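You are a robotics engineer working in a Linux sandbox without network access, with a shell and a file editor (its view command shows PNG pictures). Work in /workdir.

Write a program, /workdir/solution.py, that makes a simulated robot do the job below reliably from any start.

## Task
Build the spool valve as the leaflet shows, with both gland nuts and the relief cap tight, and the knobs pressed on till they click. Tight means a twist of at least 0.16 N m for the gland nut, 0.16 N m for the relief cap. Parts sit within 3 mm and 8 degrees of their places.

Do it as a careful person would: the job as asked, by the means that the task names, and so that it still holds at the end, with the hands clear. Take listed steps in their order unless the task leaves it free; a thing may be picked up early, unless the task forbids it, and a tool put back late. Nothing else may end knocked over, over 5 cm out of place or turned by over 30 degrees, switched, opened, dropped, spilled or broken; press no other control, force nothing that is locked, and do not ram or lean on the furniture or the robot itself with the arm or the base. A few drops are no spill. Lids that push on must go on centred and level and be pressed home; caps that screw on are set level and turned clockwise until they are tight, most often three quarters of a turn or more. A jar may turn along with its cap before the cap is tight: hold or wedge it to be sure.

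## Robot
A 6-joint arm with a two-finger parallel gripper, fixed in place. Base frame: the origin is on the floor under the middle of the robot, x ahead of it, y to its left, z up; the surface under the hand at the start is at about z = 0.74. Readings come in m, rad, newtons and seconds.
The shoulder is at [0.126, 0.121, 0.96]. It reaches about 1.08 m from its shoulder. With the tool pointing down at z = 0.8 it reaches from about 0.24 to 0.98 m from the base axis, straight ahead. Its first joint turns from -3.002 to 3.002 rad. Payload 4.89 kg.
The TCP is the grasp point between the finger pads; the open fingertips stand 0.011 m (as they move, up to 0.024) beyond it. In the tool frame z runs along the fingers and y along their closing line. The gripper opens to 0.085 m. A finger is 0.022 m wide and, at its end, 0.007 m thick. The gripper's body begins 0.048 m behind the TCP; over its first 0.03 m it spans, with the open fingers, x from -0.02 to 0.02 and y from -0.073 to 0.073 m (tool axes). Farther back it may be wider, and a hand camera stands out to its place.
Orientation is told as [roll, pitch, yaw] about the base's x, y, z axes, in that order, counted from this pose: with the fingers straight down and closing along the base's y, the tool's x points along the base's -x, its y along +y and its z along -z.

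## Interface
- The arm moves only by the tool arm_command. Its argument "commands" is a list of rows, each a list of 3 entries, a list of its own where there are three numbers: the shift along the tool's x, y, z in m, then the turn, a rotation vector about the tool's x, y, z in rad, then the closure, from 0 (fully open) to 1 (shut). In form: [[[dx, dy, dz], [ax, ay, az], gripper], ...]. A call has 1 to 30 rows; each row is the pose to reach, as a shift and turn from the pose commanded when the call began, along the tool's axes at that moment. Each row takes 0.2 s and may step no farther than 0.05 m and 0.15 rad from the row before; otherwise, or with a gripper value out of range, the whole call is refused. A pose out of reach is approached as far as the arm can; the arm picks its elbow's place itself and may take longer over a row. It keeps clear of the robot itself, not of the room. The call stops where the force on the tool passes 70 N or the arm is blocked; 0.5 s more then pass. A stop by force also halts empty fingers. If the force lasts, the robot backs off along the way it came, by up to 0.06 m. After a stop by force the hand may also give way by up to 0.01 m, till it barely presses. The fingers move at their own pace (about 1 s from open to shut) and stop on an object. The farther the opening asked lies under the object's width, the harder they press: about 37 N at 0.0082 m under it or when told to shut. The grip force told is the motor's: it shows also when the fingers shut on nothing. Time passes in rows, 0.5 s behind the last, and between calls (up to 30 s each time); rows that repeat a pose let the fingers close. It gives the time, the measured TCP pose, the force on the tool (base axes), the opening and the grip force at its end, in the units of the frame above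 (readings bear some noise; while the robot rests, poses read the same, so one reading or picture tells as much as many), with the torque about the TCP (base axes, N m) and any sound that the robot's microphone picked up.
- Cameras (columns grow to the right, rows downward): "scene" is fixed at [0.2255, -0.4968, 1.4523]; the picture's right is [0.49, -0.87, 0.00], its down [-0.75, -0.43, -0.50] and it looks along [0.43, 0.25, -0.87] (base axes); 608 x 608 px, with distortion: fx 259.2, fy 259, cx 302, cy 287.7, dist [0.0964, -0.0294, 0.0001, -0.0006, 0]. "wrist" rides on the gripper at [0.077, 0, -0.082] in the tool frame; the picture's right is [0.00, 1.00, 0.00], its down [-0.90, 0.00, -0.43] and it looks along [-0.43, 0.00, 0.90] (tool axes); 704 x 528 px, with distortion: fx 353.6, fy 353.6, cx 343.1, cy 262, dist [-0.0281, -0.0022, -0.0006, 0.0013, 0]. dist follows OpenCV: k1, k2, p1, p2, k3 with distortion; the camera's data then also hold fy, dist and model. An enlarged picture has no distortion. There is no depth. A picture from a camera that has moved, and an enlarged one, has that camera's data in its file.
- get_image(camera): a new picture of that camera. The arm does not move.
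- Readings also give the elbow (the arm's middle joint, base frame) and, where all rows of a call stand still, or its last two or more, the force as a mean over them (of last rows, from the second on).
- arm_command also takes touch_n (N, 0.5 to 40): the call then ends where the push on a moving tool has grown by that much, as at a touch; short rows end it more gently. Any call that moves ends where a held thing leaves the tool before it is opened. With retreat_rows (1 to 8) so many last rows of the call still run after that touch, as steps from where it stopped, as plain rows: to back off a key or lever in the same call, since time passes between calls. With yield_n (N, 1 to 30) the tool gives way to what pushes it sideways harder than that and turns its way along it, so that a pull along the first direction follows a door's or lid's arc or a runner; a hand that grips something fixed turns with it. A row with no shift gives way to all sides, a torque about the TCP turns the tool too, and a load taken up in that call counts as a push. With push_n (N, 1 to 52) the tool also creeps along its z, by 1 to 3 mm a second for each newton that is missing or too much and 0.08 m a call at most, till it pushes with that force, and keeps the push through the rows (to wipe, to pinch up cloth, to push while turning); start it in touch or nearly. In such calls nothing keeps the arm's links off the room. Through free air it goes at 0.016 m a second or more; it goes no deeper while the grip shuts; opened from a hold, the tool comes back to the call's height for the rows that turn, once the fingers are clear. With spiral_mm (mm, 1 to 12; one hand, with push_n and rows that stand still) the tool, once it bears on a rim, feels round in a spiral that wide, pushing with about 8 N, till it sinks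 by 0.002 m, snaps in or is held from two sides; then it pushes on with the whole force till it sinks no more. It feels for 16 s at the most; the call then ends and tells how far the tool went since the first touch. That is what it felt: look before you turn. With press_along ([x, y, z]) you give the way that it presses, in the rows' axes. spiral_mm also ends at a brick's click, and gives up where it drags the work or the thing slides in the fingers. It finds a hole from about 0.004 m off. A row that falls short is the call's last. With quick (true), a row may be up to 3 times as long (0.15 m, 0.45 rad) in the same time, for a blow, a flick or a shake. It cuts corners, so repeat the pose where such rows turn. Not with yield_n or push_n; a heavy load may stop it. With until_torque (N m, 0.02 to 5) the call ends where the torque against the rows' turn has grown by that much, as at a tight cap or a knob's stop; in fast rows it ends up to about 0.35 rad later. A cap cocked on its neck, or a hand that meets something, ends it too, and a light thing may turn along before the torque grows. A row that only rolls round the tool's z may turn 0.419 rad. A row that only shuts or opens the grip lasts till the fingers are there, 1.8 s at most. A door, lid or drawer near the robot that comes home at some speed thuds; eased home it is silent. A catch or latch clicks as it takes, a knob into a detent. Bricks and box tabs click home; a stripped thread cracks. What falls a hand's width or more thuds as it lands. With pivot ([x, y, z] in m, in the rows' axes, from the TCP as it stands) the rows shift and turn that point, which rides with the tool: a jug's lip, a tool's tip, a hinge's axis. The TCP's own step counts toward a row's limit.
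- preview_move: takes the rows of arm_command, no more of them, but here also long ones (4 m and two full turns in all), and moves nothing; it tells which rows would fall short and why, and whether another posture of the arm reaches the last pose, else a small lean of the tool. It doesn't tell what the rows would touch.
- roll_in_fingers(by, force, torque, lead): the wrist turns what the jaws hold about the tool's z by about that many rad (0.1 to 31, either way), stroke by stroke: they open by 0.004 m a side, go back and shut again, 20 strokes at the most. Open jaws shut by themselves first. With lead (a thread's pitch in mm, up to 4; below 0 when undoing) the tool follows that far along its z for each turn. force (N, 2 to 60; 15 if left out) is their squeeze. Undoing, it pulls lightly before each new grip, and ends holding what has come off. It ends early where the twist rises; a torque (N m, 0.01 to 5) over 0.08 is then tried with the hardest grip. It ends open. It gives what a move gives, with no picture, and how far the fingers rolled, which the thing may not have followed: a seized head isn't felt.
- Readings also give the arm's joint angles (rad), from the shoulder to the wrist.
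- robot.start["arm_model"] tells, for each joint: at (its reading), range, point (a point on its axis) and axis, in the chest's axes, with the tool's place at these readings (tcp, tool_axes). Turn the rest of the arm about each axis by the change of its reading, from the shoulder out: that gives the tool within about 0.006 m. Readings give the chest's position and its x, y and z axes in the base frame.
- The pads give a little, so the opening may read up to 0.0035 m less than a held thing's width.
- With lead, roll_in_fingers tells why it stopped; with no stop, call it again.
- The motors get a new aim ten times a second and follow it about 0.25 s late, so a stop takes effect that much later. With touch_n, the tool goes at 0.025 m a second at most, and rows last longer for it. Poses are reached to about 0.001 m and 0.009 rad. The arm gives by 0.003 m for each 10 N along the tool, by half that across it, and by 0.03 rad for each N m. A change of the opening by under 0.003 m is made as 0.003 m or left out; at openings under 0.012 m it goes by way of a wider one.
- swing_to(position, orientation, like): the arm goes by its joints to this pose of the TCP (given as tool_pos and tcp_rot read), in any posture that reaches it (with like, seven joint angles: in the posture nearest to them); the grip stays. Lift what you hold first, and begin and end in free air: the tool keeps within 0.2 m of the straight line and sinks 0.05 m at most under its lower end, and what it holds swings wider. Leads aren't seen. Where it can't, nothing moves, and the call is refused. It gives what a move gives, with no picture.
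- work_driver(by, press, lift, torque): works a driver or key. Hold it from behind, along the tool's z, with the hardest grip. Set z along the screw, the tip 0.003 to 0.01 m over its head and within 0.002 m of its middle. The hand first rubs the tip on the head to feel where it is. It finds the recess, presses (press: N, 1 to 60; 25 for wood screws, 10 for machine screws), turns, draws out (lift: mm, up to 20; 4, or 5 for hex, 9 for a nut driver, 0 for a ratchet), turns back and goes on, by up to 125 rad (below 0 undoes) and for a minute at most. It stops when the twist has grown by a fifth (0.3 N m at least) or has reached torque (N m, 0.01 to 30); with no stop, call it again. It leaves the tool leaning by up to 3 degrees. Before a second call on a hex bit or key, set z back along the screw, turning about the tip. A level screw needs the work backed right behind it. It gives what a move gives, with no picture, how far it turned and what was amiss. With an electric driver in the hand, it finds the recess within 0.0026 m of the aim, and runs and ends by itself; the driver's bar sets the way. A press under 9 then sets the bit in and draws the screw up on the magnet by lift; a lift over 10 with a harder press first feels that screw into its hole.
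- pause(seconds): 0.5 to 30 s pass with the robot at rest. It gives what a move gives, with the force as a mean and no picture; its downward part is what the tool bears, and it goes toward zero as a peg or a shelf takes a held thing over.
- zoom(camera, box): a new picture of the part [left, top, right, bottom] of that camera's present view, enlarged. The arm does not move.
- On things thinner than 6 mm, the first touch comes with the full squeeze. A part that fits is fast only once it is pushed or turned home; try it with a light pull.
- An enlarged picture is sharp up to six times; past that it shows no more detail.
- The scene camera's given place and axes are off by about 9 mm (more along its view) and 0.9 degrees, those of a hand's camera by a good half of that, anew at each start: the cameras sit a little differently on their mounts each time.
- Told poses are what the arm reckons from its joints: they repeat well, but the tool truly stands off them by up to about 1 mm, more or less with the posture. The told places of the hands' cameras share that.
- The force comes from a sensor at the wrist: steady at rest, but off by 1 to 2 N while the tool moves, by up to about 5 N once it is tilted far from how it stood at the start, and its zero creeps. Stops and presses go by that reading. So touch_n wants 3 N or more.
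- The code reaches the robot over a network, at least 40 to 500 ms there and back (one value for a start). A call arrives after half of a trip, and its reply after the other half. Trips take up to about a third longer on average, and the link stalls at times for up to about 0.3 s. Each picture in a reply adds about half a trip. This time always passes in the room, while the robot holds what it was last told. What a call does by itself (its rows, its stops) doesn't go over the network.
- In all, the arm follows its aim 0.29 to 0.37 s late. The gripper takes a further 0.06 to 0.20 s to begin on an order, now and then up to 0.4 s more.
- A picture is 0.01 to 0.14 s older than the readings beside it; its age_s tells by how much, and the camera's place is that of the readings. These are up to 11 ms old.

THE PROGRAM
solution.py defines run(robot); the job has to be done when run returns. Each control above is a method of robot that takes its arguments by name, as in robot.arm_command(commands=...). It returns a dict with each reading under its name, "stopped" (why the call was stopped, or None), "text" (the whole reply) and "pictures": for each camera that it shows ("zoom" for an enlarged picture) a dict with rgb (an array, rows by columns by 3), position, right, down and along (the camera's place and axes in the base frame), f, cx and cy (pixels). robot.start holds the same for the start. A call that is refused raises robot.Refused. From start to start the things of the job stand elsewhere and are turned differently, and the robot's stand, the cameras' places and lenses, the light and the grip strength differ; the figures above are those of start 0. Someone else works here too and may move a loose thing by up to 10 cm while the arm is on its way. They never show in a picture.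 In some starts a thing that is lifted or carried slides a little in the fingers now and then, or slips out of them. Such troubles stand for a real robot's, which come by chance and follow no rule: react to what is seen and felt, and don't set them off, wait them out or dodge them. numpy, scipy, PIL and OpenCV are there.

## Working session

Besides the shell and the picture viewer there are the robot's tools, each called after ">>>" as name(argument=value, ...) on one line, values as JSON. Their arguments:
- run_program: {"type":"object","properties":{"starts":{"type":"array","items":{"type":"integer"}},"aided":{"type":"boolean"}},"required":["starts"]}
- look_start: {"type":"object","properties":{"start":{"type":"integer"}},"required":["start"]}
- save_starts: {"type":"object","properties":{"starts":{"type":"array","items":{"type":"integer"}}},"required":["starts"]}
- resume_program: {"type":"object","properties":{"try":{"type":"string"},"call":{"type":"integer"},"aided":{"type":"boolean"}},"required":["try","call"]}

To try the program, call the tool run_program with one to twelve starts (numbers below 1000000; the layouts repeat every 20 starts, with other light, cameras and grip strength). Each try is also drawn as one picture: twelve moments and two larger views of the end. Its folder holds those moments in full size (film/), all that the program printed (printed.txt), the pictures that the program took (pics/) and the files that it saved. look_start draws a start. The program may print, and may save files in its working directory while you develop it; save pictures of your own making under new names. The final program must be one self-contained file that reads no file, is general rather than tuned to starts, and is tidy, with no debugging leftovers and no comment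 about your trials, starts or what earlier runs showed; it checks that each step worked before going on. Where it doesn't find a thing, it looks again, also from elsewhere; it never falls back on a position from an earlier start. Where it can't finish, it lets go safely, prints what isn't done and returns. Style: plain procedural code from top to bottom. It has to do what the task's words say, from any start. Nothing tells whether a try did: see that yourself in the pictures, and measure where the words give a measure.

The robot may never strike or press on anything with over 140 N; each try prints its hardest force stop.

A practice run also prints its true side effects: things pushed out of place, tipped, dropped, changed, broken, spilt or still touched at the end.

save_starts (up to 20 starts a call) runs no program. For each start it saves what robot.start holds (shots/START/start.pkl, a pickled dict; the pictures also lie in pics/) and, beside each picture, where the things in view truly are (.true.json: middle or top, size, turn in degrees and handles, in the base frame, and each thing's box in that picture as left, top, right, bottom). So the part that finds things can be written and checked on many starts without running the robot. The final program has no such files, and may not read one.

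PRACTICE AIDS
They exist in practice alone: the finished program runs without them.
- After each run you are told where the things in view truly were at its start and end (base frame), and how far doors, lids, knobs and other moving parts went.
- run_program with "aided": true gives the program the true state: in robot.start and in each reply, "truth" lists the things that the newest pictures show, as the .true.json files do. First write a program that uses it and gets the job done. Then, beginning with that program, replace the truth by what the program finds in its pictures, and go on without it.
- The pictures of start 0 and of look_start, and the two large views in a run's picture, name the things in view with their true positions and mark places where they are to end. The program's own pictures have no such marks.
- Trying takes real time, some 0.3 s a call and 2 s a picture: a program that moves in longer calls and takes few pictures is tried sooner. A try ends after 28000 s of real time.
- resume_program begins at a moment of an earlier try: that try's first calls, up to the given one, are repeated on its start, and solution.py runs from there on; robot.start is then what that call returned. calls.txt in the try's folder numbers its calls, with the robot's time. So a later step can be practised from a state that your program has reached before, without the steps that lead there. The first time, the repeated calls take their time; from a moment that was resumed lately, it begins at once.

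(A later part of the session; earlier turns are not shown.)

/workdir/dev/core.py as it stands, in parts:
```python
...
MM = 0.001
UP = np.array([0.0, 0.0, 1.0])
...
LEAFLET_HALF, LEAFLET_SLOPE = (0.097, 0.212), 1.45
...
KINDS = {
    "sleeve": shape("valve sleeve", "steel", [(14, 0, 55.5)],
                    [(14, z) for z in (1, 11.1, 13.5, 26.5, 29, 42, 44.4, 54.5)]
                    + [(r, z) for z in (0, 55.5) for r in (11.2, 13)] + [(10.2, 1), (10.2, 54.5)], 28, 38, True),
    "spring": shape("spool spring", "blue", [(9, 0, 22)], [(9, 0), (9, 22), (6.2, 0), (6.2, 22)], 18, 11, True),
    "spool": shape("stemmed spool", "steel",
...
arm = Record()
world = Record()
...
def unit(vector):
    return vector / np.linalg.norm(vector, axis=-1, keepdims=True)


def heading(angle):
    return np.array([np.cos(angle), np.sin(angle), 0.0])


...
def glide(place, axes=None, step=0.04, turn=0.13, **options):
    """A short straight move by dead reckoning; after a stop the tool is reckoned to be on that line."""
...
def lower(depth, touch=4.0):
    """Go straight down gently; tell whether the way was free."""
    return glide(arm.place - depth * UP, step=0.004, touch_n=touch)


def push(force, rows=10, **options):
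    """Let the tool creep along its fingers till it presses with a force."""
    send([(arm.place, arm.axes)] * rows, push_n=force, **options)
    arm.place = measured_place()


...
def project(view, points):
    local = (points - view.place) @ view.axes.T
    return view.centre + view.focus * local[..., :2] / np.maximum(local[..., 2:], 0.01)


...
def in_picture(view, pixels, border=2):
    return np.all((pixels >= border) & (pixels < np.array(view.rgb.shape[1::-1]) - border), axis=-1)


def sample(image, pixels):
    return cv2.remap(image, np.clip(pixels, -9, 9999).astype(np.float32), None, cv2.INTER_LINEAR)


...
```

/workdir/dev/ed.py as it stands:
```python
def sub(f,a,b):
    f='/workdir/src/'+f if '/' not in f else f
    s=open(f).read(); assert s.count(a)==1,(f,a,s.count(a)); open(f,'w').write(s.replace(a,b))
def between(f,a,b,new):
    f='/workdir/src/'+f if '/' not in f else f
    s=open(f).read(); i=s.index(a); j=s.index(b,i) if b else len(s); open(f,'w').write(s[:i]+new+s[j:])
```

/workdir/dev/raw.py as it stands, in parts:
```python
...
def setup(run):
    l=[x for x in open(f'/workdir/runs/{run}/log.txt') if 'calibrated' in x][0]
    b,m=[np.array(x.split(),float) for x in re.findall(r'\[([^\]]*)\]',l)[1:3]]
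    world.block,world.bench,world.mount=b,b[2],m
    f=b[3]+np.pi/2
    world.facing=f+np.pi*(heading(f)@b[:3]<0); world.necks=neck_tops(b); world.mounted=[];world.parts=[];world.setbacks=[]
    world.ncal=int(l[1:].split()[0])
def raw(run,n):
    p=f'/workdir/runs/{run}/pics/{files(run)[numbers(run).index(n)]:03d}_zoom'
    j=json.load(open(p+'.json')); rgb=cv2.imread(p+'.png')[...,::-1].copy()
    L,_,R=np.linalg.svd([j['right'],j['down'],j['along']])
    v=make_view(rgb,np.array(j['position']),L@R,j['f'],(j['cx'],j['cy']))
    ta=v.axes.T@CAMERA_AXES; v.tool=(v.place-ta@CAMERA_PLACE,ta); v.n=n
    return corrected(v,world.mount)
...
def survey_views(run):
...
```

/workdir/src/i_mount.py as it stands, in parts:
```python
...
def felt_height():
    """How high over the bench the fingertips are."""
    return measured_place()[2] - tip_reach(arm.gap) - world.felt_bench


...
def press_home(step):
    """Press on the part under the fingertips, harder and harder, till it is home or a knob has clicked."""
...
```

>>> run_program(starts=[4,0,6,8,9,10,12,13], aided=true)

```text
start 4: the program ran to its end; ended at 1239 s after 596 calls; force stops 0; side effects: none; picture: runs/021_start4/film.png
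truly, at the start (base frame, m): valve sleeve middle [0.959, -0.092, 0.768], turned 19.0 degrees; spool spring middle [0.88, -0.034, 0.751], turned 109.0 degrees; stemmed spool middle [0.71, -0.032, 0.779], turned 151.0 degrees; valve sleeve middle [0.786, -0.403, 0.768], turned 39.0 degrees; spool spring middle [0.666, -0.49, 0.751], turned -163.0 degrees; stemmed spool middle [0.914, -0.338, 0.779], turned 173.0 degrees; steel ball middle [0.605, -0.63, 0.748], turned 115.0 degrees; relief spring middle [0.31, -0.522, 0.75], turned 115.0 degrees; bronze plunger middle [0.61, -0.453, 0.756], turned 152.0 degrees; gland nut middle [0.534, -0.301, 0.747], turned 106.0 degrees; spool knob middle [0.403, -0.334, 0.753], turned 34.0 degrees; gland nut middle [0.402, -0.67, 0.747], turned 99.0 degrees; spool knob middle [0.479, -0.378, 0.753], turned -179.0 degrees; relief cap middle [0.541, -0.608, 0.752], turned -28.0 degrees; relief board middle [0.476, -0.521, 0.746], turned -135.0 degrees
truly, at the end (base frame, m): bronze plunger middle [0.599, -0.412, 0.816], turned 62.0 degrees; gland nut middle [0.695, -0.316, 0.818], turned 111.0 degrees; spool knob middle [0.648, -0.364, 0.864], turned 33.0 degrees; gland nut middle [0.647, -0.364, 0.818], turned 58.0 degrees; spool knob middle [0.695, -0.316, 0.864], turned -179.0 degrees; relief cap middle [0.599, -0.412, 0.822], turned -24.0 degrees; relief board middle [0.476, -0.521, 0.746], turned -135.0 degrees; leaflet middle [0.853, -0.614, 0.873], turned -140.0 degrees; spool board middle [0.852, -0.208, 0.746], turned -135.0 degrees
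The valve is built.

start 0: the program ran to its end; ended at 1170 s after 616 calls; force stops 0; side effects: none; picture: runs/021_start0/film.png
truly, at the start (base frame, m): valve sleeve middle [0.712, -0.147, 0.768], turned 147.0 degrees; spool spring middle [0.615, -0.294, 0.751], turned -78.0 degrees; stemmed spool middle [0.764, -0.209, 0.779], turned 173.0 degrees; valve sleeve middle [0.735, -0.523, 0.768], turned 73.0 degrees; spool spring middle [0.981, -0.288, 0.751], turned -180.0 degrees; stemmed spool middle [0.837, -0.43, 0.779], turned -155.0 degrees; steel ball middle [0.362, -0.421, 0.748], turned -17.0 degrees; relief spring middle [0.707, -0.255, 0.75], turned 48.0 degrees; bronze plunger middle [0.6, -0.58, 0.748], turned -101.0 degrees; gland nut middle [0.403, -0.639, 0.747], turned 167.0 degrees; spool knob middle [0.487, -0.713, 0.753], turned 175.0 degrees; gland nut middle [0.33, -0.545, 0.747], turned 49.0 degrees; spool knob middle [0.278, -0.635, 0.753], turned 115.0 degrees; relief cap middle [0.526, -0.393, 0.752], turned -85.0 degrees
truly, at the end (base frame, m): bronze plunger middle [0.634, -0.447, 0.816], turned -98.0 degrees; gland nut middle [0.731, -0.351, 0.818], turned -150.0 degrees; spool knob middle [0.731, -0.351, 0.864], turned 175.0 degrees; gland nut middle [0.683, -0.399, 0.818], turned 55.0 degrees; spool knob middle [0.683, -0.399, 0.864], turned 115.0 degrees; relief cap middle [0.634, -0.447, 0.822], turned -80.0 degrees; relief board middle [0.511, -0.556, 0.746], turned -135.0 degrees; leaflet middle [0.924, -0.561, 0.873], turned -139.0 degrees; spool board middle [0.888, -0.244, 0.746], turned -135.0 degrees
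The valve is built.

start 6: the program ran to its end; ended at 1120 s after 570 calls; force stops 0; side effects: none; picture: runs/021_start6/film.png
truly, at the start (base frame, m): valve sleeve middle [0.858, -0.365, 0.768], turned 51.0 degrees; spool spring middle [0.738, -0.414, 0.751], turned 47.0 degrees; stemmed spool middle [0.453, -0.367, 0.779], turned -151.0 degrees; valve sleeve middle [0.9, -0.226, 0.768], turned 147.0 degrees; spool spring middle [0.659, -0.376, 0.749], turned -137.0 degrees; stemmed spool middle [0.798, -0.33, 0.779], turned 48.0 degrees; steel ball middle [0.424, -0.306, 0.748], turned -127.0 degrees; relief spring middle [0.402, -0.659, 0.75], turned -53.0 degrees; bronze plunger middle [0.227, -0.333, 0.748], turned 93.0 degrees; gland nut middle [0.37, -0.782, 0.747], turned 45.0 degrees; spool knob middle [0.228, -0.607, 0.753], turned 67.0 degrees; gland nut middle [0.662, -0.516, 0.747], turned 66.0 degrees; spool knob middle [0.41, -0.607, 0.753], turned 104.0 degrees; relief cap middle [0.491, -0.659, 0.752], turned 178.0 degrees; spool board middle [0.746, -0.244, 0.746], turned -135.0 degrees
truly, at the end (base frame, m): stemmed spool middle [0.589, -0.351, 0.823], turned -148.0 degrees; stemmed spool middle [0.541, -0.4, 0.823], turned 48.0 degrees; bronze plunger middle [0.493, -0.448, 0.816], turned 96.0 degrees; gland nut middle [0.541, -0.399, 0.818], turned 56.0 degrees; spool knob middle [0.541, -0.4, 0.864], turned 65.0 degrees; gland nut middle [0.589, -0.351, 0.818], turned 72.0 degrees; spool knob middle [0.589, -0.351, 0.864], turned 109.0 degrees; relief cap middle [0.493, -0.447, 0.822], turned -174.0 degrees; relief board middle [0.37, -0.556, 0.746], turned -135.0 degrees; spool board middle [0.746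, -0.244, 0.746], turned -135.0 degrees; leaflet middle [0.86, -0.573, 0.873], turned -135.0 degrees
The valve is built.

start 8: the program ran to its end; ended at 1246 s after 602 calls; force stops 0; side effects: none; picture: runs/021_start8/film.png
truly, at the start (base frame, m): valve sleeve middle [0.584, 0.079, 0.754], turned -90.0 degrees; spool spring middle [0.534, 0.379, 0.751], turned 87.0 degrees; stemmed spool middle [0.484, 0.09, 0.779], turned 114.0 degrees; valve sleeve middle [0.822, 0.207, 0.768], turned 171.0 degrees; spool spring middle [0.59, 0.255, 0.751], turned 46.0 degrees; stemmed spool middle [0.584, 0.145, 0.779], turned -6.0 degrees; steel ball middle [0.717, -0.4, 0.748], turned 144.0 degrees; relief spring middle [0.696, -0.195, 0.748], turned 99.0 degrees; bronze plunger middle [0.499, -0.087, 0.748], turned 58.0 degrees; gland nut middle [0.66, -0.426, 0.747], turned -71.0 degrees; spool knob middle [0.456, 0.013, 0.753], turned -146.0 degrees; gland nut middle [0.765, -0.123, 0.747], turned -86.0 degrees; spool knob middle [0.761, -0.02, 0.753], turned -22.0 degrees; relief cap middle [0.849, -0.25, 0.752], turned 111.0 degrees; spool board middle [0.7, 0.305, 0.746], turned -90.0 degrees
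truly, at the end (base frame, m): stemmed spool middle [0.665, 0.05, 0.823], turned 113.0 degrees; stemmed spool middle [0.665, 0.118, 0.823], turned -6.0 degrees; bronze plunger middle [0.665, -0.018, 0.816], turned 56.0 degrees; gland nut middle [0.665, 0.05, 0.818], turned -61.0 degrees; spool knob middle [0.665, 0.05, 0.864], turned 140.0 degrees; gland nut middle [0.665, 0.118, 0.818], turned -78.0 degrees; spool knob middle [0.665, 0.118, 0.864], turned -22.0 degrees; relief cap middle [0.665, -0.018, 0.822], turned 118.0 degrees; relief board middle [0.651, -0.233, 0.746], turned -79.0 degrees; leaflet middle [0.969, 0.126, 0.873], turned -85.0 degrees; spool board middle [0.7, 0.305, 0.746], turned -90.0 degrees
The valve is built.

start 9: the program ran to its end; ended at 1034 s after 557 calls; force stops 0; side effects: none; picture: runs/021_start9/film.png
truly, at the start (base frame, m): valve sleeve middle [0.931, -0.113, 0.768], turned -2.0 degrees; spool spring middle [0.618, -0.499, 0.751], turned -167.0 degrees; stemmed spool middle [0.909, -0.17, 0.779], turned -54.0 degrees; valve sleeve middle [0.748, -0.349, 0.768], turned -58.0 degrees; spool spring middle [0.642, -0.149, 0.751], turned 65.0 degrees; stemmed spool middle [0.665, -0.408, 0.787], turned 164.0 degrees; steel ball middle [0.373, -0.511, 0.748], turned -141.0 degrees; relief spring middle [0.512, -0.58, 0.75], turned -112.0 degrees; bronze plunger middle [0.334, -0.72, 0.748], turned -62.0 degrees; gland nut middle [0.838, -0.386, 0.747], turned -168.0 degrees; spool knob middle [0.578, -0.601, 0.753], turned -147.0 degrees; gland nut middle [0.536, -0.834, 0.747], turned 10.0 degrees; spool knob middle [0.394, -0.394, 0.753], turned 173.0 degrees; relief cap middle [0.508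, -0.677, 0.752], turned 80.0 degrees
truly, at the end (base frame, m): bronze plunger middle [0.564, -0.448, 0.816], turned -62.0 degrees; gland nut middle [0.66, -0.351, 0.818], turned 19.0 degrees; spool knob middle [0.66, -0.352, 0.864], turned 33.0 degrees; gland nut middle [0.612, -0.4, 0.818], turned 5.0 degrees; spool knob middle [0.612, -0.4, 0.864], turned -9.0 degrees; relief cap middle [0.564, -0.448, 0.822], turned 87.0 degrees; relief board middle [0.441, -0.556, 0.746], turned -135.0 degrees; leaflet middle [0.844, -0.608, 0.873], turned -136.0 degrees; spool board middle [0.817, -0.244, 0.746], turned -135.0 degrees
The valve is built.

start 10: the program ran to its end; ended at 1282 s after 660 calls; force stops 0; side effects: none; picture: runs/021_start10/film.png
truly, at the start (base frame, m): valve sleeve middle [0.658, -0.227, 0.768], turned -107.0 degrees; spool spring middle [0.911, -0.425, 0.751], turned -118.0 degrees; stemmed spool middle [0.851, -0.368, 0.779], turned 150.0 degrees; valve sleeve middle [1.001, -0.344, 0.768], turned -176.0 degrees; spool spring middle [0.747, -0.202, 0.751], turned -162.0 degrees; stemmed spool middle [1.083, -0.189, 0.779], turned -56.0 degrees; steel ball middle [0.67, -0.308, 0.748], turned 128.0 degrees; relief spring middle [0.71, -0.282, 0.748], turned 46.0 degrees; bronze plunger middle [0.728, -0.569, 0.748], turned -38.0 degrees; gland nut middle [0.455, -0.661, 0.747], turned -55.0 degrees; spool knob middle [0.665, -0.544, 0.753], turned 81.0 degrees; gland nut middle [0.623, -0.6, 0.747], turned -59.0 degrees; spool knob middle [0.85, -0.459, 0.753], turned -113.0 degrees; relief cap middle [0.653, -0.671, 0.752], turned -58.0 degrees
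truly, at the end (base frame, m): stemmed spool middle [0.718, -0.364, 0.823], turned 23.0 degrees; bronze plunger middle [0.67, -0.412, 0.816], turned -36.0 degrees; gland nut middle [0.718, -0.364, 0.818], turned -51.0 degrees; spool knob middle [0.718, -0.364, 0.864], turned 81.0 degrees; gland nut middle [0.766, -0.316, 0.818], turned 130.0 degrees; spool knob middle [0.766, -0.316, 0.864], turned -113.0 degrees; relief cap middle [0.67, -0.412, 0.822], turned 55.0 degrees; relief board middle [0.547, -0.521, 0.746], turned -135.0 degrees; leaflet middle [0.973, -0.588, 0.873], turned -132.0 degrees; spool board middle [0.923, -0.209, 0.746], turned -135.0 degrees
The valve is built.

start 12: the program ran to its end; ended at 1114 s after 588 calls; force stops 0; side effects: none; picture: runs/021_start12/film.png
truly, at the start (base frame, m): valve sleeve middle [0.642, -0.198, 0.768], turned 52.0 degrees; spool spring middle [0.689, -0.266, 0.749], turned -42.0 degrees; stemmed spool middle [1.001, -0.223, 0.779], turned 33.0 degrees; valve sleeve middle [0.724, -0.445, 0.768], turned -24.0 degrees; spool spring middle [1.014, -0.363, 0.751], turned -82.0 degrees; stemmed spool middle [0.903, -0.294, 0.779], turned -59.0 degrees; steel ball middle [0.366, -0.433, 0.748], turned -18.0 degrees; relief spring middle [0.545, -0.373, 0.75], turned -88.0 degrees; bronze plunger middle [0.578, -0.849, 0.748], turned -89.0 degrees; gland nut middle [0.534, -0.717, 0.747], turned -58.0 degrees; spool knob middle [0.639, -0.561, 0.753], turned 102.0 degrees; gland nut middle [0.688, -0.503, 0.747], turned -20.0 degrees; spool knob middle [0.421, -0.378, 0.753], turned 28.0 degrees; relief cap middle [0.49, -0.428, 0.752], turned 163.0 degrees
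truly, at the end (base frame, m): bronze plunger middle [0.564, -0.447, 0.816], turned -151.0 degrees; gland nut middle [0.612, -0.399, 0.818], turned 129.0 degrees; spool knob middle [0.66, -0.351, 0.864], turned -78.0 degrees; gland nut middle [0.66, -0.351, 0.818], turned 167.0 degrees; spool knob middle [0.612, -0.399, 0.864], turned -147.0 degrees; relief cap middle [0.564, -0.447, 0.822], turned 78.0 degrees; relief board middle [0.441, -0.556, 0.746], turned -135.0 degrees; leaflet middle [0.856, -0.576, 0.873], turned -138.0 degrees; spool board middle [0.817, -0.244, 0.746], turned -135.0 degrees
The valve is built.

start 13: the program ran to its end; ended at 1170 s after 544 calls; force stops 0; side effects: none; picture: runs/021_start13/film.png
truly, at the start (base frame, m): valve sleeve middle [0.6, -0.508, 0.768], turned -3.0 degrees; spool spring middle [0.778, -0.37, 0.751], turned -68.0 degrees; stemmed spool middle [0.665, -0.182, 0.779], turned 84.0 degrees; valve sleeve middle [0.782, -0.427, 0.768], turned -41.0 degrees; stemmed spool middle [0.58, -0.197, 0.779], turned -153.0 degrees; steel ball middle [0.77, -0.476, 0.748], turned -117.0 degrees; relief spring middle [0.478, -0.416, 0.75], turned 21.0 degrees; bronze plunger middle [0.352, -0.544, 0.748], turned 110.0 degrees; gland nut middle [0.53, -0.348, 0.747], turned 110.0 degrees; spool knob middle [0.251, -0.626, 0.753], turned -22.0 degrees; gland nut middle [0.376, -0.394, 0.747], turned 17.0 degrees; spool knob middle [0.606, -0.617, 0.753], turned -164.0 degrees; relief cap middle [0.54, -0.603, 0.752], turned 103.0 degrees
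truly, at the end (base frame, m): stemmed spool middle [0.647, -0.364, 0.823], turned -153.0 degrees; bronze plunger middle [0.599, -0.412, 0.816], turned 106.0 degrees; gland nut middle [0.695, -0.316, 0.818], turned 119.0 degrees; spool knob middle [0.647, -0.364, 0.864], turned -21.0 degrees; gland nut middle [0.647, -0.364, 0.818], turned 24.0 degrees; spool knob middle [0.695, -0.316, 0.864], turned -164.0 degrees; relief cap middle [0.599, -0.412, 0.822], turned 103.0 degrees; relief board middle [0.476, -0.521, 0.746], turned -135.0 degrees; leaflet middle [0.855, -0.629, 0.873], turned -136.0 degrees; spool board middle [0.852, -0.209, 0.746], turned -135.0 degrees
The valve is built.
```

```bash
cd /workdir; ls runs | tail -9; for s in 4 0 6 8 9 10 12 13; do echo "== $s"; grep -E '!!|SURVEY [1-9]|SEARCH|gauged' runs/021_start$s/log.txt | grep -v "HEARD snap" | cut -c1-170; grep -E "feel|home ->" runs/021_start$s/log.txt | sed -E 's/.*(feel|home ->) //; s/ home [0-9.]+//' | tr '\n' ';'; echo; done
```

```text
020_start5
021_start0
021_start10
021_start12
021_start13
021_start4
021_start6
021_start8
021_start9
== 4
[63 159]  gauged 0.7402602724244572 0.7407717550973065
[70 172]    !! STOP stopped in row 3: the held thing left the tool; the commanded pose is now the measured one [0.7867, -0.4011, 0.8533] [0.2, 0.2, -0.3]
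[73 179]   SEARCH near (787.3 -401.4 853.1)
sleeve 21.0;True 21.0;sleeve 21.1;True 21.1;spool 43.0;True 43.0;spool 43.0;True 43.0;nut 69.3;nut 69.5;knob 111.7;True 110.6;knob 111.8;True 110.6;plunger 67.2;True 67.2;cap 69.9;
== 0
[60 139]  gauged 0.739722979180462 0.7399936635349527
[120 246]    !! MISSED
[120 246]    SEARCH near (980.1 -288.7 751.0)
[126 246]   !! NOT PICKED F [-0.7 -0.2  0.5] T 0.05 gap 85.2
[199 398]   !! STOP stopped in row 6: the held thing left the tool; the commanded pose is now the measured one [0.46, -0.611, 0.9242] [-0.5, -0.3, 0.4]
[199 398]   !! HEARD thud
[199 398]   enter -> !! NO F [-0.5 -0.3  0.4] T 0.00 gap 33.2 foot 158.6
[202 404]   SEARCH near (460.2 -611.8 923.9)
[240 483]    !! STOP stopped in row 3: the held thing left the tool; the commanded pose is now the measured one [0.456, -0.4561, 0.8162] [-0.4, -0.4, -0.2]
[243 489]   SEARCH near (456.2 -456.7 815.9)
sleeve 20.7;True 20.7;sleeve 21.0;True 21.0;spool 42.8;True 42.8;spool 42.6;True 42.6;nut 69.2;nut 69.4;knob 111.9;True 110.4;knob 111.4;True 110.5;plunger 66.6;True 66.6;cap 69.4;
== 6
[63 150]  gauged 0.7401682994048088 0.7400365189328458
[120 289]    !! STOP stopped in row 6: the held thing left the tool; the commanded pose is now the measured one [0.48, -0.2711, 0.8754] [0.6, -0.9, 0.3]
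[120 289]    !! HEARD thud
[120 289]   put !! NOT PUT
[123 295]   SEARCH near (479.9 -270.2 875.1)
sleeve 20.8;True 20.8;sleeve 20.8;True 20.8;spool 42.6;True 42.6;spool 42.7;True 42.7;nut 69.2;nut 69.2;knob 111.5;True 110.3;knob 111.4;True 110.2;plunger 66.9;True 66.9;cap 69.7;
== 8
[63 157]  gauged 0.7404176160170096 0.7409087525387485
[82 199]    !! STOP stopped in row 3: the held thing left the tool; the commanded pose is now the measured one [0.5449, 0.0113, 0.8533] [0.3, -0.2, -0.5]
[85 205]   SEARCH near (544.1 10.3 852.9)
[102 257]   put !! NOT PUT
[412 875]    SEARCH near (454.7 11.5 753.9)
[419 875]   !! NOT PICKED F [-0.8  0.1  0.7] T 0.01 gap 85.2
sleeve 21.0;True 21.0;sleeve 20.9;True 20.9;spool 43.2;True 43.2;spool 43.1;True 43.1;nut 69.2;nut 69.6;knob 111.9;True 110.6;knob 111.9;True 110.7;plunger 67.2;True 67.2;cap 69.7;
== 9
[63 142]  gauged 0.740402222783879 0.7408963935289112
[119 235]    SEARCH near (643.8 -149.5 751.9)
[126 235]   !! NOT PICKED F [-0.3  0.4 -0.4] T 0.00 gap 85.3
sleeve 20.9;True 20.9;sleeve 20.9;True 20.9;spool 43.1;True 43.1;spool 42.8;True 42.8;nut 69.3;nut 69.5;knob 111.7;True 110.5;knob 111.8;True 110.5;plunger 67.1;True 67.1;cap 69.8;
== 10
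[61 149]  gauged 0.7399351268118705 0.740646146075771
[98 233]    !! STOP stopped in row 3: the held thing left the tool; the commanded pose is now the measured one [0.8041, -0.1659, 0.8543] [0.0, 0.4, 0.1]
[101 239]   SEARCH near (802.1 -164.9 853.2)
[168 366]    !! STOP stopped in row 3: the held thing left the tool; the commanded pose is now the measured one [0.851, -0.3674, 0.8704] [-0.1, 0.5, -0.2]
[171 371]   SEARCH near (850.0 -367.4 869.4)
[239 511]    !! STOP stopped in row 3: the held thing left the tool; the commanded pose is now the measured one [0.6231, -0.5993, 0.8171] [-0.1, 0.4, -0.4]
[242 517]   SEARCH near (621.2 -599.9 816.1)
[556 1092]    !! STOP stopped in row 3: the held thing left the tool; the commanded pose is now the measured one [0.6545, -0.6701, 0.8237] [-0.1, 0.5, 0.0]
[559 1098]   SEARCH near (652.7 -670.2 822.7)
sleeve 20.9;True 20.9;sleeve 20.9;True 20.9;spool 42.7;True 42.7;spool 42.9;True 42.9;nut 69.4;nut 69.2;knob 111.6;True 110.5;knob 111.5;True 110.3;plunger 67.4;True 67.4;cap 69.6;
== 12
[63 142]  gauged 0.7400922507335161 0.7401089439556197
sleeve 21.1;True 21.1;sleeve 21.0;True 21.0;spool 43.1;True 43.1;spool 43.0;True 43.0;nut 69.2;nut 69.4;knob 111.7;True 110.4;knob 111.8;True 110.6;plunger 66.9;True 66.9;cap 69.8;
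== 13
[65 181]  gauged 0.7402168028832532 0.7406951097926449
sleeve 21.0;True 21.0;sleeve 21.1;True 21.1;spool 42.9;True 42.9;spool 42.9;True 42.9;nut 69.2;nut 69.3;knob 111.7;True 110.5;knob 111.9;True 110.5;plunger 66.9;True 66.9;cap 69.9;
```

```bash
cd /workdir
grep -h -E "push \((15|26|36|45|52)|snap" runs/021_start*/log.txt | cut -c1-120 | head -60; grep -h -E "close " runs/021_start*/log.txt | awk '{for(i=1;i<=NF;i++) if($i ~ /^s=/){s=substr($i,3); if (s<0.55) print}}' | cut -c1-220
```

```text
[441 866]    push (15,) {} F [-1.   0.4 15.5] T 0.00 gap 0.0 moved (-0.0 -1.0 0.8) 
[444 872]    push (26,) {} F [-2.4  2.2 27.1] T 0.00 gap 0.0 moved (0.4 -0.6 0.2) 
[447 877]    !! HEARD snap
[447 877]    push (36,) {} F [-4.6  2.7 36.6] T 0.00 gap 0.0 moved (0.2 -0.4 1.3) 
[468 914]    push (15,) {} F [-1.3  0.8 15.7] T -0.01 gap 0.0 moved (-0.4 -0.6 -0.0) 
[471 920]    !! HEARD snap
[471 920]    push (26,) {} F [-2.2  3.4 26.1] T 0.02 gap 0.0 moved (-0.0 -0.3 1.3) 
[449 904]    push (15,) {} F [-1.   1.3 15.3] T 0.00 gap 0.0 moved (0.1 -0.6 0.4) 
[452 910]    push (26,) {} F [-3.4  3.1 26.3] T 0.00 gap 0.0 moved (-0.1 -0.8 0.2) 
[455 916]    push (36,) {} F [-4.2  2.6 35.3] T 0.01 gap 0.0 moved (0.0 -0.6 0.5) 
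[458 921]    !! HEARD snap
[458 921]    push (45,) {} F [-7.   4.8 45.3] T 0.03 gap 0.0 moved (0.0 -0.8 1.3) 
[479 956]    push (15,) {} F [-1.4  1.2 15.2] T 0.01 gap 0.0 moved (0.0 -0.6 0.2) 
[482 962]    !! HEARD snap
[482 962]    push (26,) {} F [-2.2  2.8 26.5] T 0.01 gap 0.0 moved (-0.1 -0.4 1.2) 
[401 767]    push (15,) {} F [-0.5  0.9 15.4] T -0.03 gap 0.0 moved (-0.1 -0.4 0.3) 
[404 773]    push (26,) {} F [-1.2  1.9 25.7] T -0.03 gap 0.0 moved (-0.1 -0.8 0.5) 
[407 778]    !! HEARD snap
[407 778]    push (36,) {} F [-2.5  3.  35.8] T -0.03 gap 0.0 moved (-0.1 -0.5 1.6) 
[430 833]    push (15,) {} F [-0.9  1.2 15.3] T -0.02 gap 0.0 moved (-0.0 0.6 0.3) 
[433 839]    !! HEARD snap
[433 839]    push (26,) {} F [-2.6  2.6 25.6] T -0.01 gap 0.0 moved (-0.3 1.0 1.1) 
[362 800]    push (15,) {} F [-0.9 -0.5 16.2] T 0.00 gap 0.0 moved (0.0 -0.3 0.2) 
[365 807]    push (26,) {} F [-1.8  0.8 25.8] T 0.01 gap 0.0 moved (-0.1 -0.4 0.3) 
[368 814]    !! HEARD snap
[368 814]    push (36,) {} F [-5.7  3.8 36.4] T 0.02 gap 0.0 moved (-0.1 -0.8 1.5) 
[389 857]    push (15,) {} F [-1.9  1.7 15.3] T 0.02 gap 0.0 moved (0.1 -0.4 0.2) 
[392 864]    push (26,) {} F [-2.2  1.5 26.3] T 0.00 gap 0.0 moved (0.1 -0.4 0.3) 
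[395 870]    !! HEARD snap
[395 870]    push (36,) {} F [-5.5  4.1 35.6] T 0.03 gap 0.0 moved (0.3 -0.1 0.9) 
[404 869]    push (15,) {} F [-0.5  2.  14. ] T 0.00 gap 0.0 moved (0.1 -0.8 0.2) 
[407 876]    push (26,) {} F [-2.8  3.3 25.6] T 0.00 gap 0.0 moved (0.1 -1.1 0.6) 
[410 882]    push (36,) {} F [-4.2  5.1 35.7] T 0.00 gap 0.0 moved (0.4 -0.9 0.4) 
[413 888]    !! HEARD snap
[413 888]    push (45,) {} F [-7.7  4.8 45.4] T 0.00 gap 0.0 moved (0.0 -0.7 1.3) 
[434 927]    push (15,) {} F [-0.9  1.5 14.8] T 0.01 gap 0.0 moved (0.1 -0.5 0.1) 
[437 933]    push (26,) {} F [-1.3  1.6 26.3] T 0.01 gap 0.0 moved (0.0 -0.3 0.3) 
[440 939]    !! HEARD snap
[440 939]    push (36,) {} F [-3.4  3.8 34.6] T 0.00 gap 0.0 moved (-0.1 -0.4 1.3) 
[394 803]    push (15,) {} F [-1.8  0.2 14.4] T 0.01 gap 0.0 moved (0.1 0.6 0.2) 
[397 809]    push (26,) {} F [-4.   3.9 26.2] T 0.01 gap 0.0 moved (-0.1 0.6 0.3) 
[400 815]    !! HEARD snap
[400 815]    push (36,) {} F [-6.1  5.6 35.8] T 0.01 gap 0.0 moved (-0.4 0.4 1.3) 
[421 852]    push (15,) {} F [-1.5  0.5 14.5] T 0.00 gap 0.0 moved (0.1 0.8 0.2) 
[424 858]    push (26,) {} F [-0.8  1.8 25.6] T 0.01 gap 0.0 moved (-0.0 1.1 0.5) 
[427 864]    !! HEARD snap
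[427 864]    push (36,) {} F [-2.5  6.3 36.5] T 0.00 gap 0.0 moved (-0.1 0.6 1.0) 
[404 864]    push (15,) {} F [-1.3  0.3 15.6] T 0.01 gap 0.0 moved (-0.2 0.6 0.4) 
[407 870]    !! HEARD snap
[407 870]    push (26,) {} F [-3.2  1.4 24.6] T 0.01 gap 0.0 moved (-0.2 0.3 1.4) 
[437 927]    push (15,) {} F [-1.9  0.3 14.4] T 0.00 gap 0.0 moved (-0.1 0.5 0.2) 
[440 934]    push (26,) {} F [-3.  -0.4 25.5] T 0.01 gap 0.0 moved (0.2 0.4 0.3) 
[443 940]    push (36,) {} F [-3.4  1.3 35.7] T 0.00 gap 0.0 moved (-0.1 0.4 0.5) 
[446 946]    !! HEARD snap
[446 946]    push (45,) {} F [-8.8  1.2 45.2] T 0.00 gap 0.0 moved (-0.5 0.7 1.1) 
[384 730]    push (15,) {} F [-0.5  0.3 15.8] T 0.02 gap 0.0 moved (0.1 -0.3 0.3) 
[387 736]    !! HEARD snap
[387 736]    push (26,) {} F [-1.5  1.3 27.5] T 0.02 gap 0.0 moved (0.4 0.1 1.0) 
[410 783]    push (15,) {} F [-0.3  1.  13.5] T 0.02 gap 0.0 moved (-0.1 0.4 0.3) 
[413 789]    !! HEARD snap
[487 966]    close ball (669.1 -306.6 748.6) ax [0. 0. 1.] s=0.53 rival 0.00 moved (-0.6 0.0 0.0)  true[steel ball err (-0.9 1.4 0.6) tilt 0 yaw 128.0]
[438 843]    close ball (366.3 -432.1 748.1) ax [0. 0. 1.] s=0.51 rival 0.00 moved (0.5 0.2 0.0)  true[steel ball err (0.3 0.9 0.1) tilt 0 yaw -18.0]
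[155 361]    close spool (580.4 -196.7 780.2) ax [0. 0. 1.] s=0.48 rival 0.00 moved (-0.5 0.8 0.0)  true[stemmed spool err (0.4 0.3 1.2) tilt 0 yaw -153.0]
[400 875]    close ball (769.9 -477.0 748.7) ax [0. 0. 1.] s=0.48 rival 0.00 moved (-0.5 -0.9 0.0)  true[steel ball err (-0.1 -1.0 0.7) tilt 0 yaw -117.0]
[412 875]    close knob (454.5 11.6 753.9) ax [0. 0. 1.] s=0.02 rival 0.00 moved (-0.3 0.0 0.0)  true[spool knob err (1.5 -58.4 0.9) tilt 0 yaw -146.0]
[451 951]    close ball (717.2 -399.7 748.9) ax [0. 0. 1.] s=0.51 rival 0.00 moved (0.8 0.4 0.0)  true[steel ball err (0.2 0.3 0.9) tilt 0 yaw 144.0]
[119 235]    close spring (643.7 -149.5 751.9) ax [0. 0. 1.] s=0.02 rival 0.00 moved (-0.1 -0.0 0.0)  true[spool spring err (-85.3 6.5 0.9) tilt 0 yaw 64.0]
[162 316]    close spool (909.8 -169.7 780.4) ax [0. 0. 1.] s=0.44 rival 0.00 moved (0.4 0.8 0.0)  true[stemmed spool err (0.8 0.3 1.4) tilt 0 yaw -54.0]
[418 793]    close ball (374.7 -510.4 748.9) ax [0. 0. 1.] s=0.45 rival 0.00 moved (0.7 0.4 0.0)  true[steel ball err (1.7 0.6 0.9) tilt 0 yaw -141.0]
```

```bash
cd /workdir; sed -n '/^\[7[0-9] /,/MOUNT sleeve 1/p' runs/021_start8/log.txt | cut -c1-250 | head -40; cd dev; cat > k7.py <<'EOF'
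from raw import *
ims=[]
for run in ['021_start4','021_start0','021_start8','021_start13']:
    setup(run); cal,S=survey_views(run)
    L=world.leaflet[0]; back=heading(L[2]); side=heading(L[2]+np.pi/2)
    front=np.r_[L[:2],world.bench]-back*L[3]; up=unit(back+LEAFLET_SLOPE*UP)
    u,v=np.meshgrid(np.linspace(.22,-.22,900),np.linspace(.325,0,660))
    P=front+u[...,None]*side+v[...,None]*up
    out=np.zeros((660,900,3),np.uint8); best=np.zeros((660,900))
    for w in S+cal:
        px=project(w,P); ok=in_picture(w,px); d=P-w.place
        q=ok*w.focus/np.maximum(d@w.axes[2],.05)*abs(unit(d)@np.cross(side,up))*(d@w.axes[2]>.05)
        m=q>best; out[m]=sample(w.rgb,px)[m]; best[m]=q[m]
    ims.append(out[...,::-1])
cv2.imwrite('/workdir/pics/k7.png',np.vstack([np.hstack(ims[:2]),np.hstack(ims[2:])]))
EOF
python3 k7.py
```

```text
[72 180]    touch (24.0) F [-2.9  3.   3. ] T -0.28 gap 27.5 z 43.5
[75 185]   put sleeve (544.2 9.3 768.7) ax [0. 0. 1.] s=0.70
[75 185]   pick sleeve (544.2 9.3 768.7) ax [0. 0. 1.] s=0.70
[75 185]    grasp cost 0.30 tilt 0.0 lean -0.00 yaw -0.26 width 28 open 42 space 56.5 cpu 0.8
[77 185]    close sleeve (544.1 10.3 768.7) ax [0. 0. 1.] s=0.67 rival 0.19 moved (-0.1 1.1 0.0)  true[valve sleeve err (-0.9 -0.7 0.7) tilt 0 yaw -113.0]
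[77 185]    grasp cost 0.00 tilt 0.0 lean -0.00 yaw -0.26 width 28 open 42 space 55.8 cpu 0.7
[81 185]    note sleeve (0.0 0.0 34.1) lean -0.000 d (0.0 0.0 0.0) 0.000 seen-off (-0.0 0.0 0.7) s=0.62  true[valve sleeve err (-0.5 -0.3 0.8) tilt 0 yaw -113.0]
[82 199]    !! STOP stopped in row 3: the held thing left the tool; the commanded pose is now the measured one [0.5449, 0.0113, 0.8533] [0.3, -0.2, -0.5]
[85 205]   SEARCH near (544.1 10.3 852.9)
[96 205]    parts (cpu 18): nut (659 -427 748) 0.75; plunger (499 -88 749) 0.74; cap (847 -251 753) 0.74; spring (533 378 752) 0.74; nut (764 -123 748) 0.73; spring (589 254 752) 0.73; knob (760 -21 754) 0.70; knob (455 12 754) 0.67; relief spring (6
[96 205]   pick sleeve (565.2 60.4 754.9) ax [0.4  0.92 0.  ] s=0.60
[96 205]    grasp cost 0.36 tilt 0.0 lean -0.95 yaw -1.98 width 28 open 42 space 13.3 cpu 0.3
[98 205]    close sleeve (566.0 60.6 754.9) ax [0.4  0.92 0.  ] s=0.64 rival 0.21 moved (0.8 0.2 0.0)  true[valve sleeve err (-1.0 -0.4 0.9) tilt 90 yaw 157.0]
[98 205]    grasp cost 0.06 tilt 0.0 lean -0.95 yaw -1.99 width 28 open 42 space 13.8 cpu 0.3
[102 257]   put !! NOT PUT
[105 267]    touch (24.0) F [ 2.5 -0.6  0.6] T -0.09 gap 28.1 z 44.6
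[108 272]   put sleeve (544.2 -30.7 768.7) ax [ 0. -0.  1.] s=0.70
[108 272]   pick sleeve (544.2 -30.7 768.7) ax [ 0. -0.  1.] s=0.70
[108 272]    grasp cost 0.30 tilt 0.0 lean -0.00 yaw -0.26 width 28 open 42 space 74.6 cpu 0.7
[110 272]    close sleeve (545.7 -31.8 768.7) ax [0. 0. 1.] s=0.68 rival 0.18 moved (1.5 -1.1 0.0)  true[valve sleeve err (-1.3 -0.8 0.7) tilt 180 yaw 148.0]
[110 272]    grasp cost 0.00 tilt 0.0 lean -0.00 yaw -0.26 width 28 open 42 space 74.6 cpu 0.7
[114 272]    note sleeve (0.0 0.0 34.1) lean -0.000 d (0.0 0.0 0.0) 0.000 seen-off (-0.5 0.0 0.8) s=0.62  true[valve sleeve err (-1.4 -0.5 1.0) tilt 180 yaw 148.0]
[117 272]   check sleeve (0.0 0.0 34.1) lean 0.000 d (0.0 0.0 -0.0) 0.000 seen-off (-0.5 0.0 0.8) s=0.64  true[valve sleeve err (-0.3 0.3 1.7) tilt 180 yaw 73.0]
[119 292]   touch (43.0) F [ 0.6  0.5 -1.4] T -0.02 gap 28.1 z 138.7
[120 306]   push (6,) {'rows': 3, 'spiral_mm': 3} F [ 1.2 -0.3  0.2] T -0.01 gap 28.1 moved (1.3 -0.7 38.3)  it sank and bears again, or is h
[120 306]   enter -> True F [ 1.2 -0.3  0.2] T -0.01 gap 28.1 foot 38.5
[126 318]   touch (64.3) F [ 0.2 -0.3  0.9] T 0.01 gap 0.0 z 100.3
[126 318]   feel sleeve 21.0 home 21.7
[126 318]   home -> True 21.0
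[127 320]  MOUNT sleeve 1
```

View /workdir/pics/k7.png

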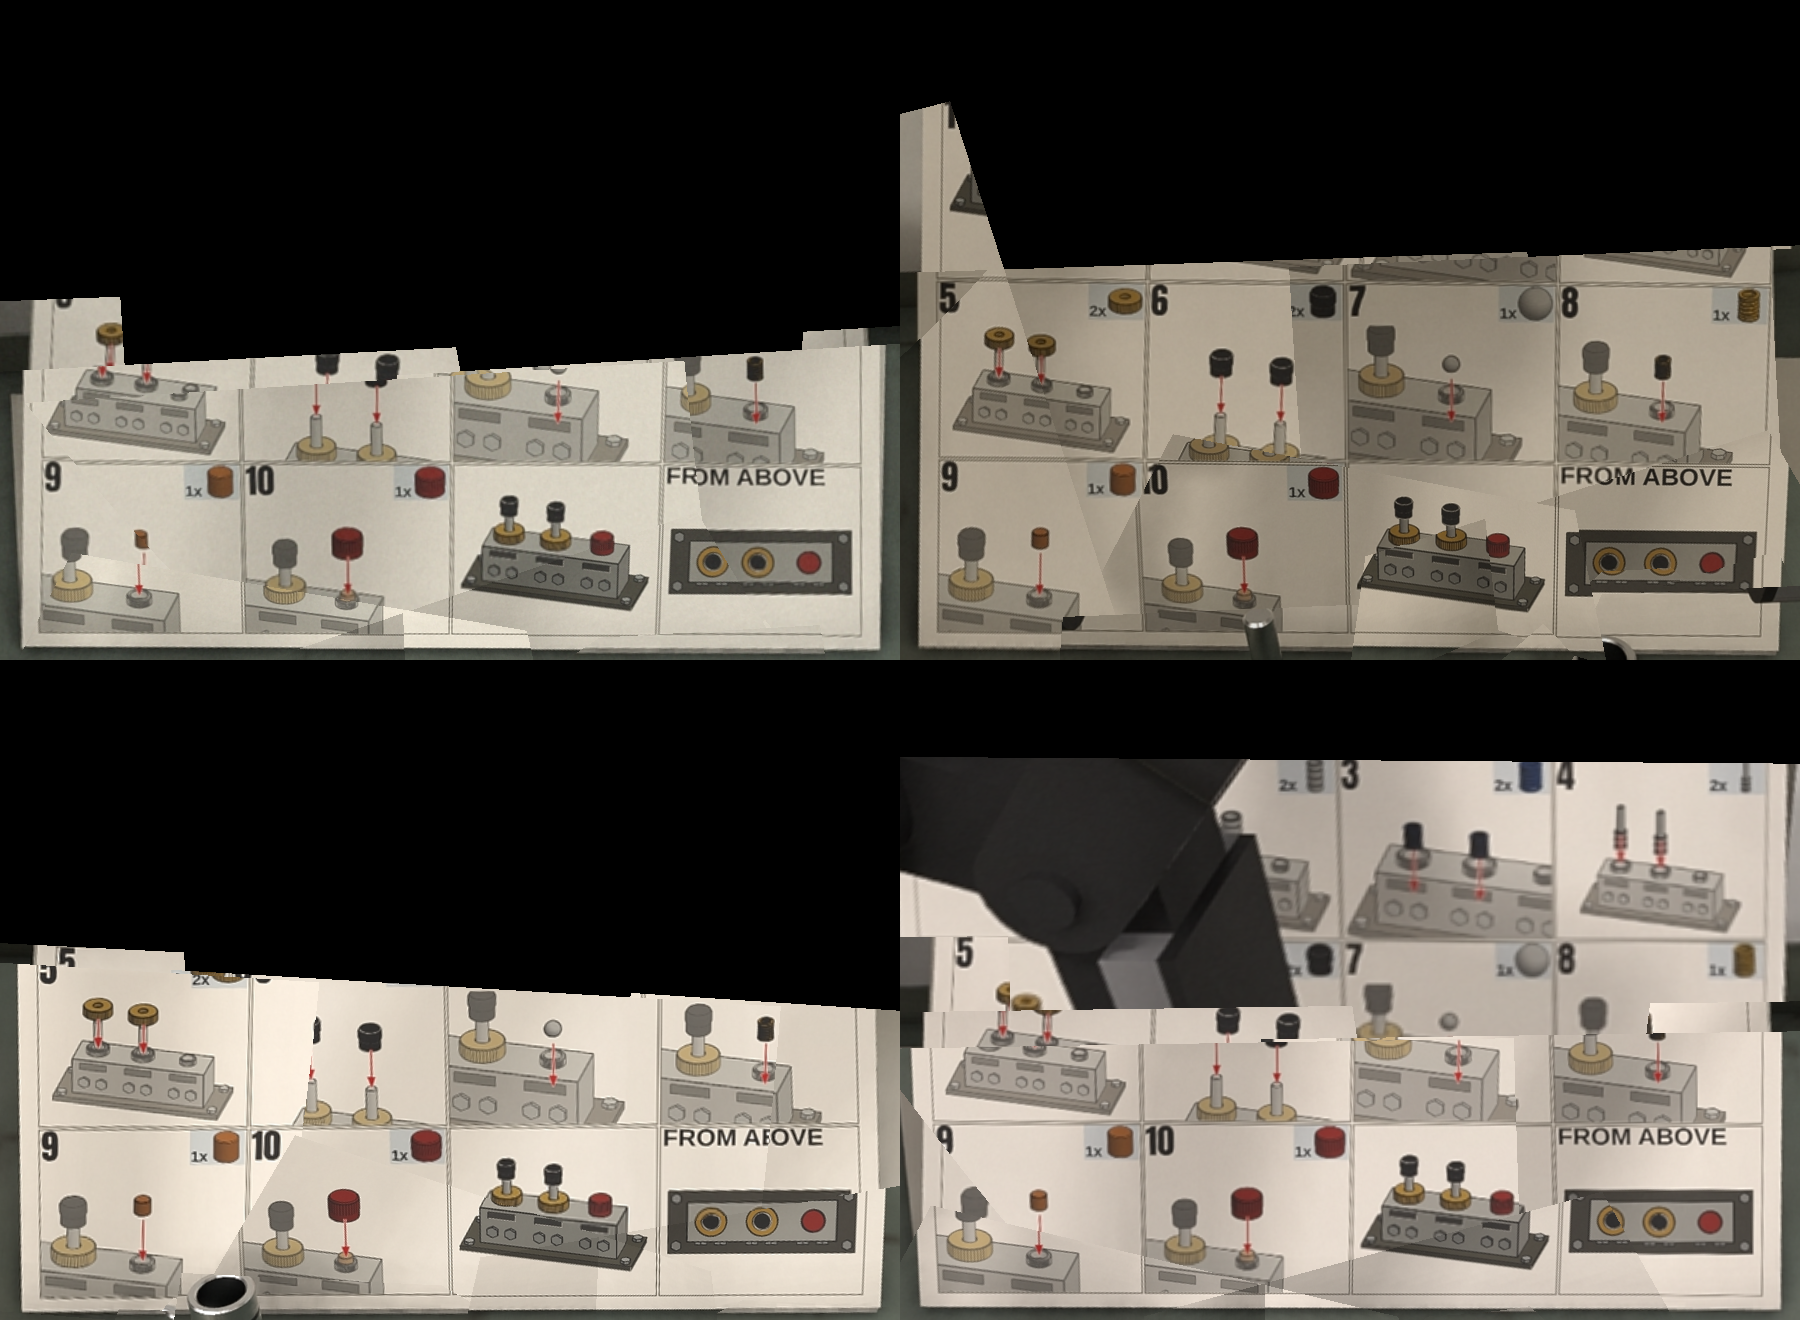

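```bash
cd /workdir/dev; grep -h -E "close (sleeve|plunger|spring|relief spring).*ax \[ ?-?[0-9.]+ +-?[0-9.]+ +-?0\. *\]" ../runs/02*/log.txt /dev/null -H | cut -c1-60; cat > k8.py <<'EOF'
from raw import *
import subprocess
ims=[]
for f in sorted(glob.glob('/workdir/runs/02*/log.txt')):
    run=f.split('/')[-2]
    for l in open(f):
        m=re.search(r'^\[(\d+) .* close sleeve \(([^)]*)\) ax \[([^\]]*)\]',l)
        if m:
            c=np.array(m[2].split(),float)/1000; a=np.array(m[3].split(),float)
            if abs(a[2])>.5 or len(ims)>=6: continue
            setup(run); v=raw(run,int(m[1])); a=unit(a); s=unit(np.cross(a,v.place-c))
            u,w=np.meshgrid(np.linspace(-.04,.04,600),np.linspace(-.024,.024,360))
            ims.append((255*(sample(v.rgb,project(v,c+u[...,None]*a+w[...,None]*s))[...,::-1]/255.)**.7).astype(np.uint8))
while len(ims)%3: ims.append(ims[0]*0)
cv2.imwrite('/workdir/pics/k8.png',np.vstack([np.hstack(ims[i:i+3]) for i in range(0,len(ims),3)]))
EOF
python3 k8.py
```

```text
../runs/020_start2/log.txt:[60 0]    close sleeve (581.4 76.
../runs/020_start3/log.txt:[78 186]    close sleeve (813.0 -
../runs/020_start3/log.txt:[90 210]    close sleeve (626.6 -
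../runs/020_start3/log.txt:[92 210]    close sleeve (626.5 -
../runs/020_start5/log.txt:[97 206]    close spring (588.8 -
../runs/020_start5/log.txt:[109 230]    close spring (499.7 
../runs/021_start10/log.txt:[502 985]    close relief spring
../runs/021_start10/log.txt:[505 985]    close relief spring
../runs/021_start12/log.txt:[104 211]    close spring (688.6
../runs/021_start4/log.txt:[88 179]    close sleeve (754.1 -
../runs/021_start4/log.txt:[100 249]    close sleeve (591.4 
../runs/021_start6/log.txt:[103 250]    close spring (658.7 
../runs/021_start6/log.txt:[115 271]    close spring (482.6 
../runs/021_start8/log.txt:[65 157]    close sleeve (582.8 7
../runs/021_start8/log.txt:[98 205]    close sleeve (566.0 6
../runs/021_start8/log.txt:[467 971]    close relief spring 
```

View /workdir/pics/k8.png

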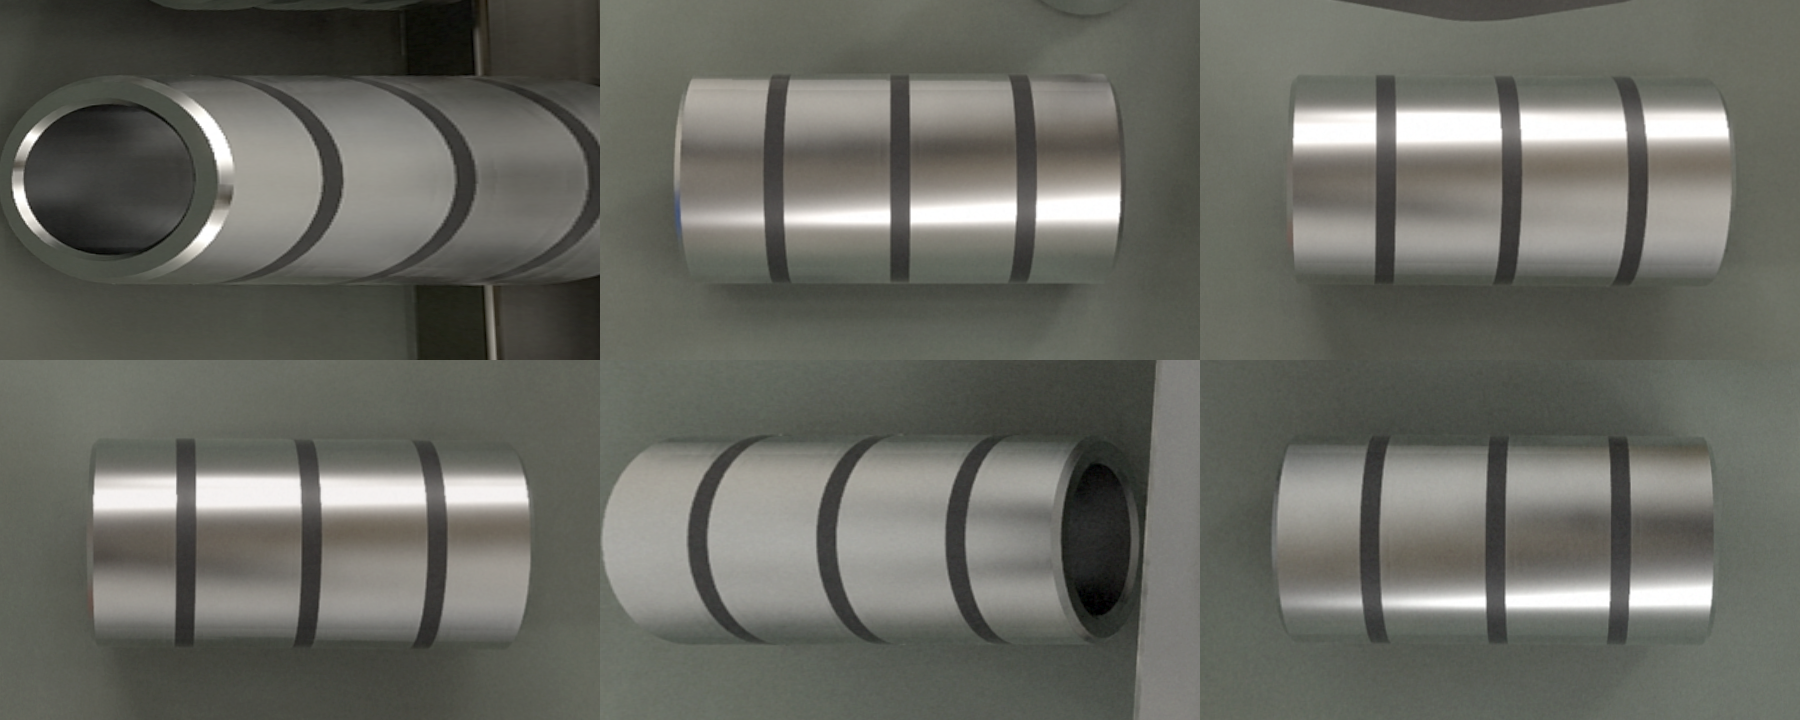

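```bash
cd /workdir/dev; python3 - <<'EOF'
from ed import *
between('i_mount.py','def press_home(step):','def seen_in_bore','''def press_home(step):
    """Press on the part under the fingertips, harder and harder, till it is home or a knob has clicked."""
    def is_home():
        standing_out = felt_height() - KINDS[step.kind].length - step.home
        return arm.clicked or standing_out < 0 if step.kind == "knob" else standing_out < MM

    for force in (15, 26, 36, 45, 52):
        if is_home():
            return True
        push(force)
        glide(arm.place + 0.022 * UP)
        lower(0.04)
    return is_home()


''')
EOF
grep -n "clicked" ../src/*.py
```

```text
../src/b_arm.py:62:    arm.clicked |= "snap" in str(arm.reading.get("heard")) or "click" in str(arm.reading.get("heard"))
../src/i_mount.py:132:    """Press on the part under the fingertips, harder and harder, till it is home or a knob has clicked."""
../src/i_mount.py:135:        return arm.clicked or standing_out < 0 if step.kind == "knob" else standing_out < MM
../src/i_mount.py:203:    arm.clicked = False
../src/i_mount.py:234:    arm.robot, arm.reading, arm.gap, arm.hold, arm.clicked = robot, robot.start, FULL_GAP, None, False
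```

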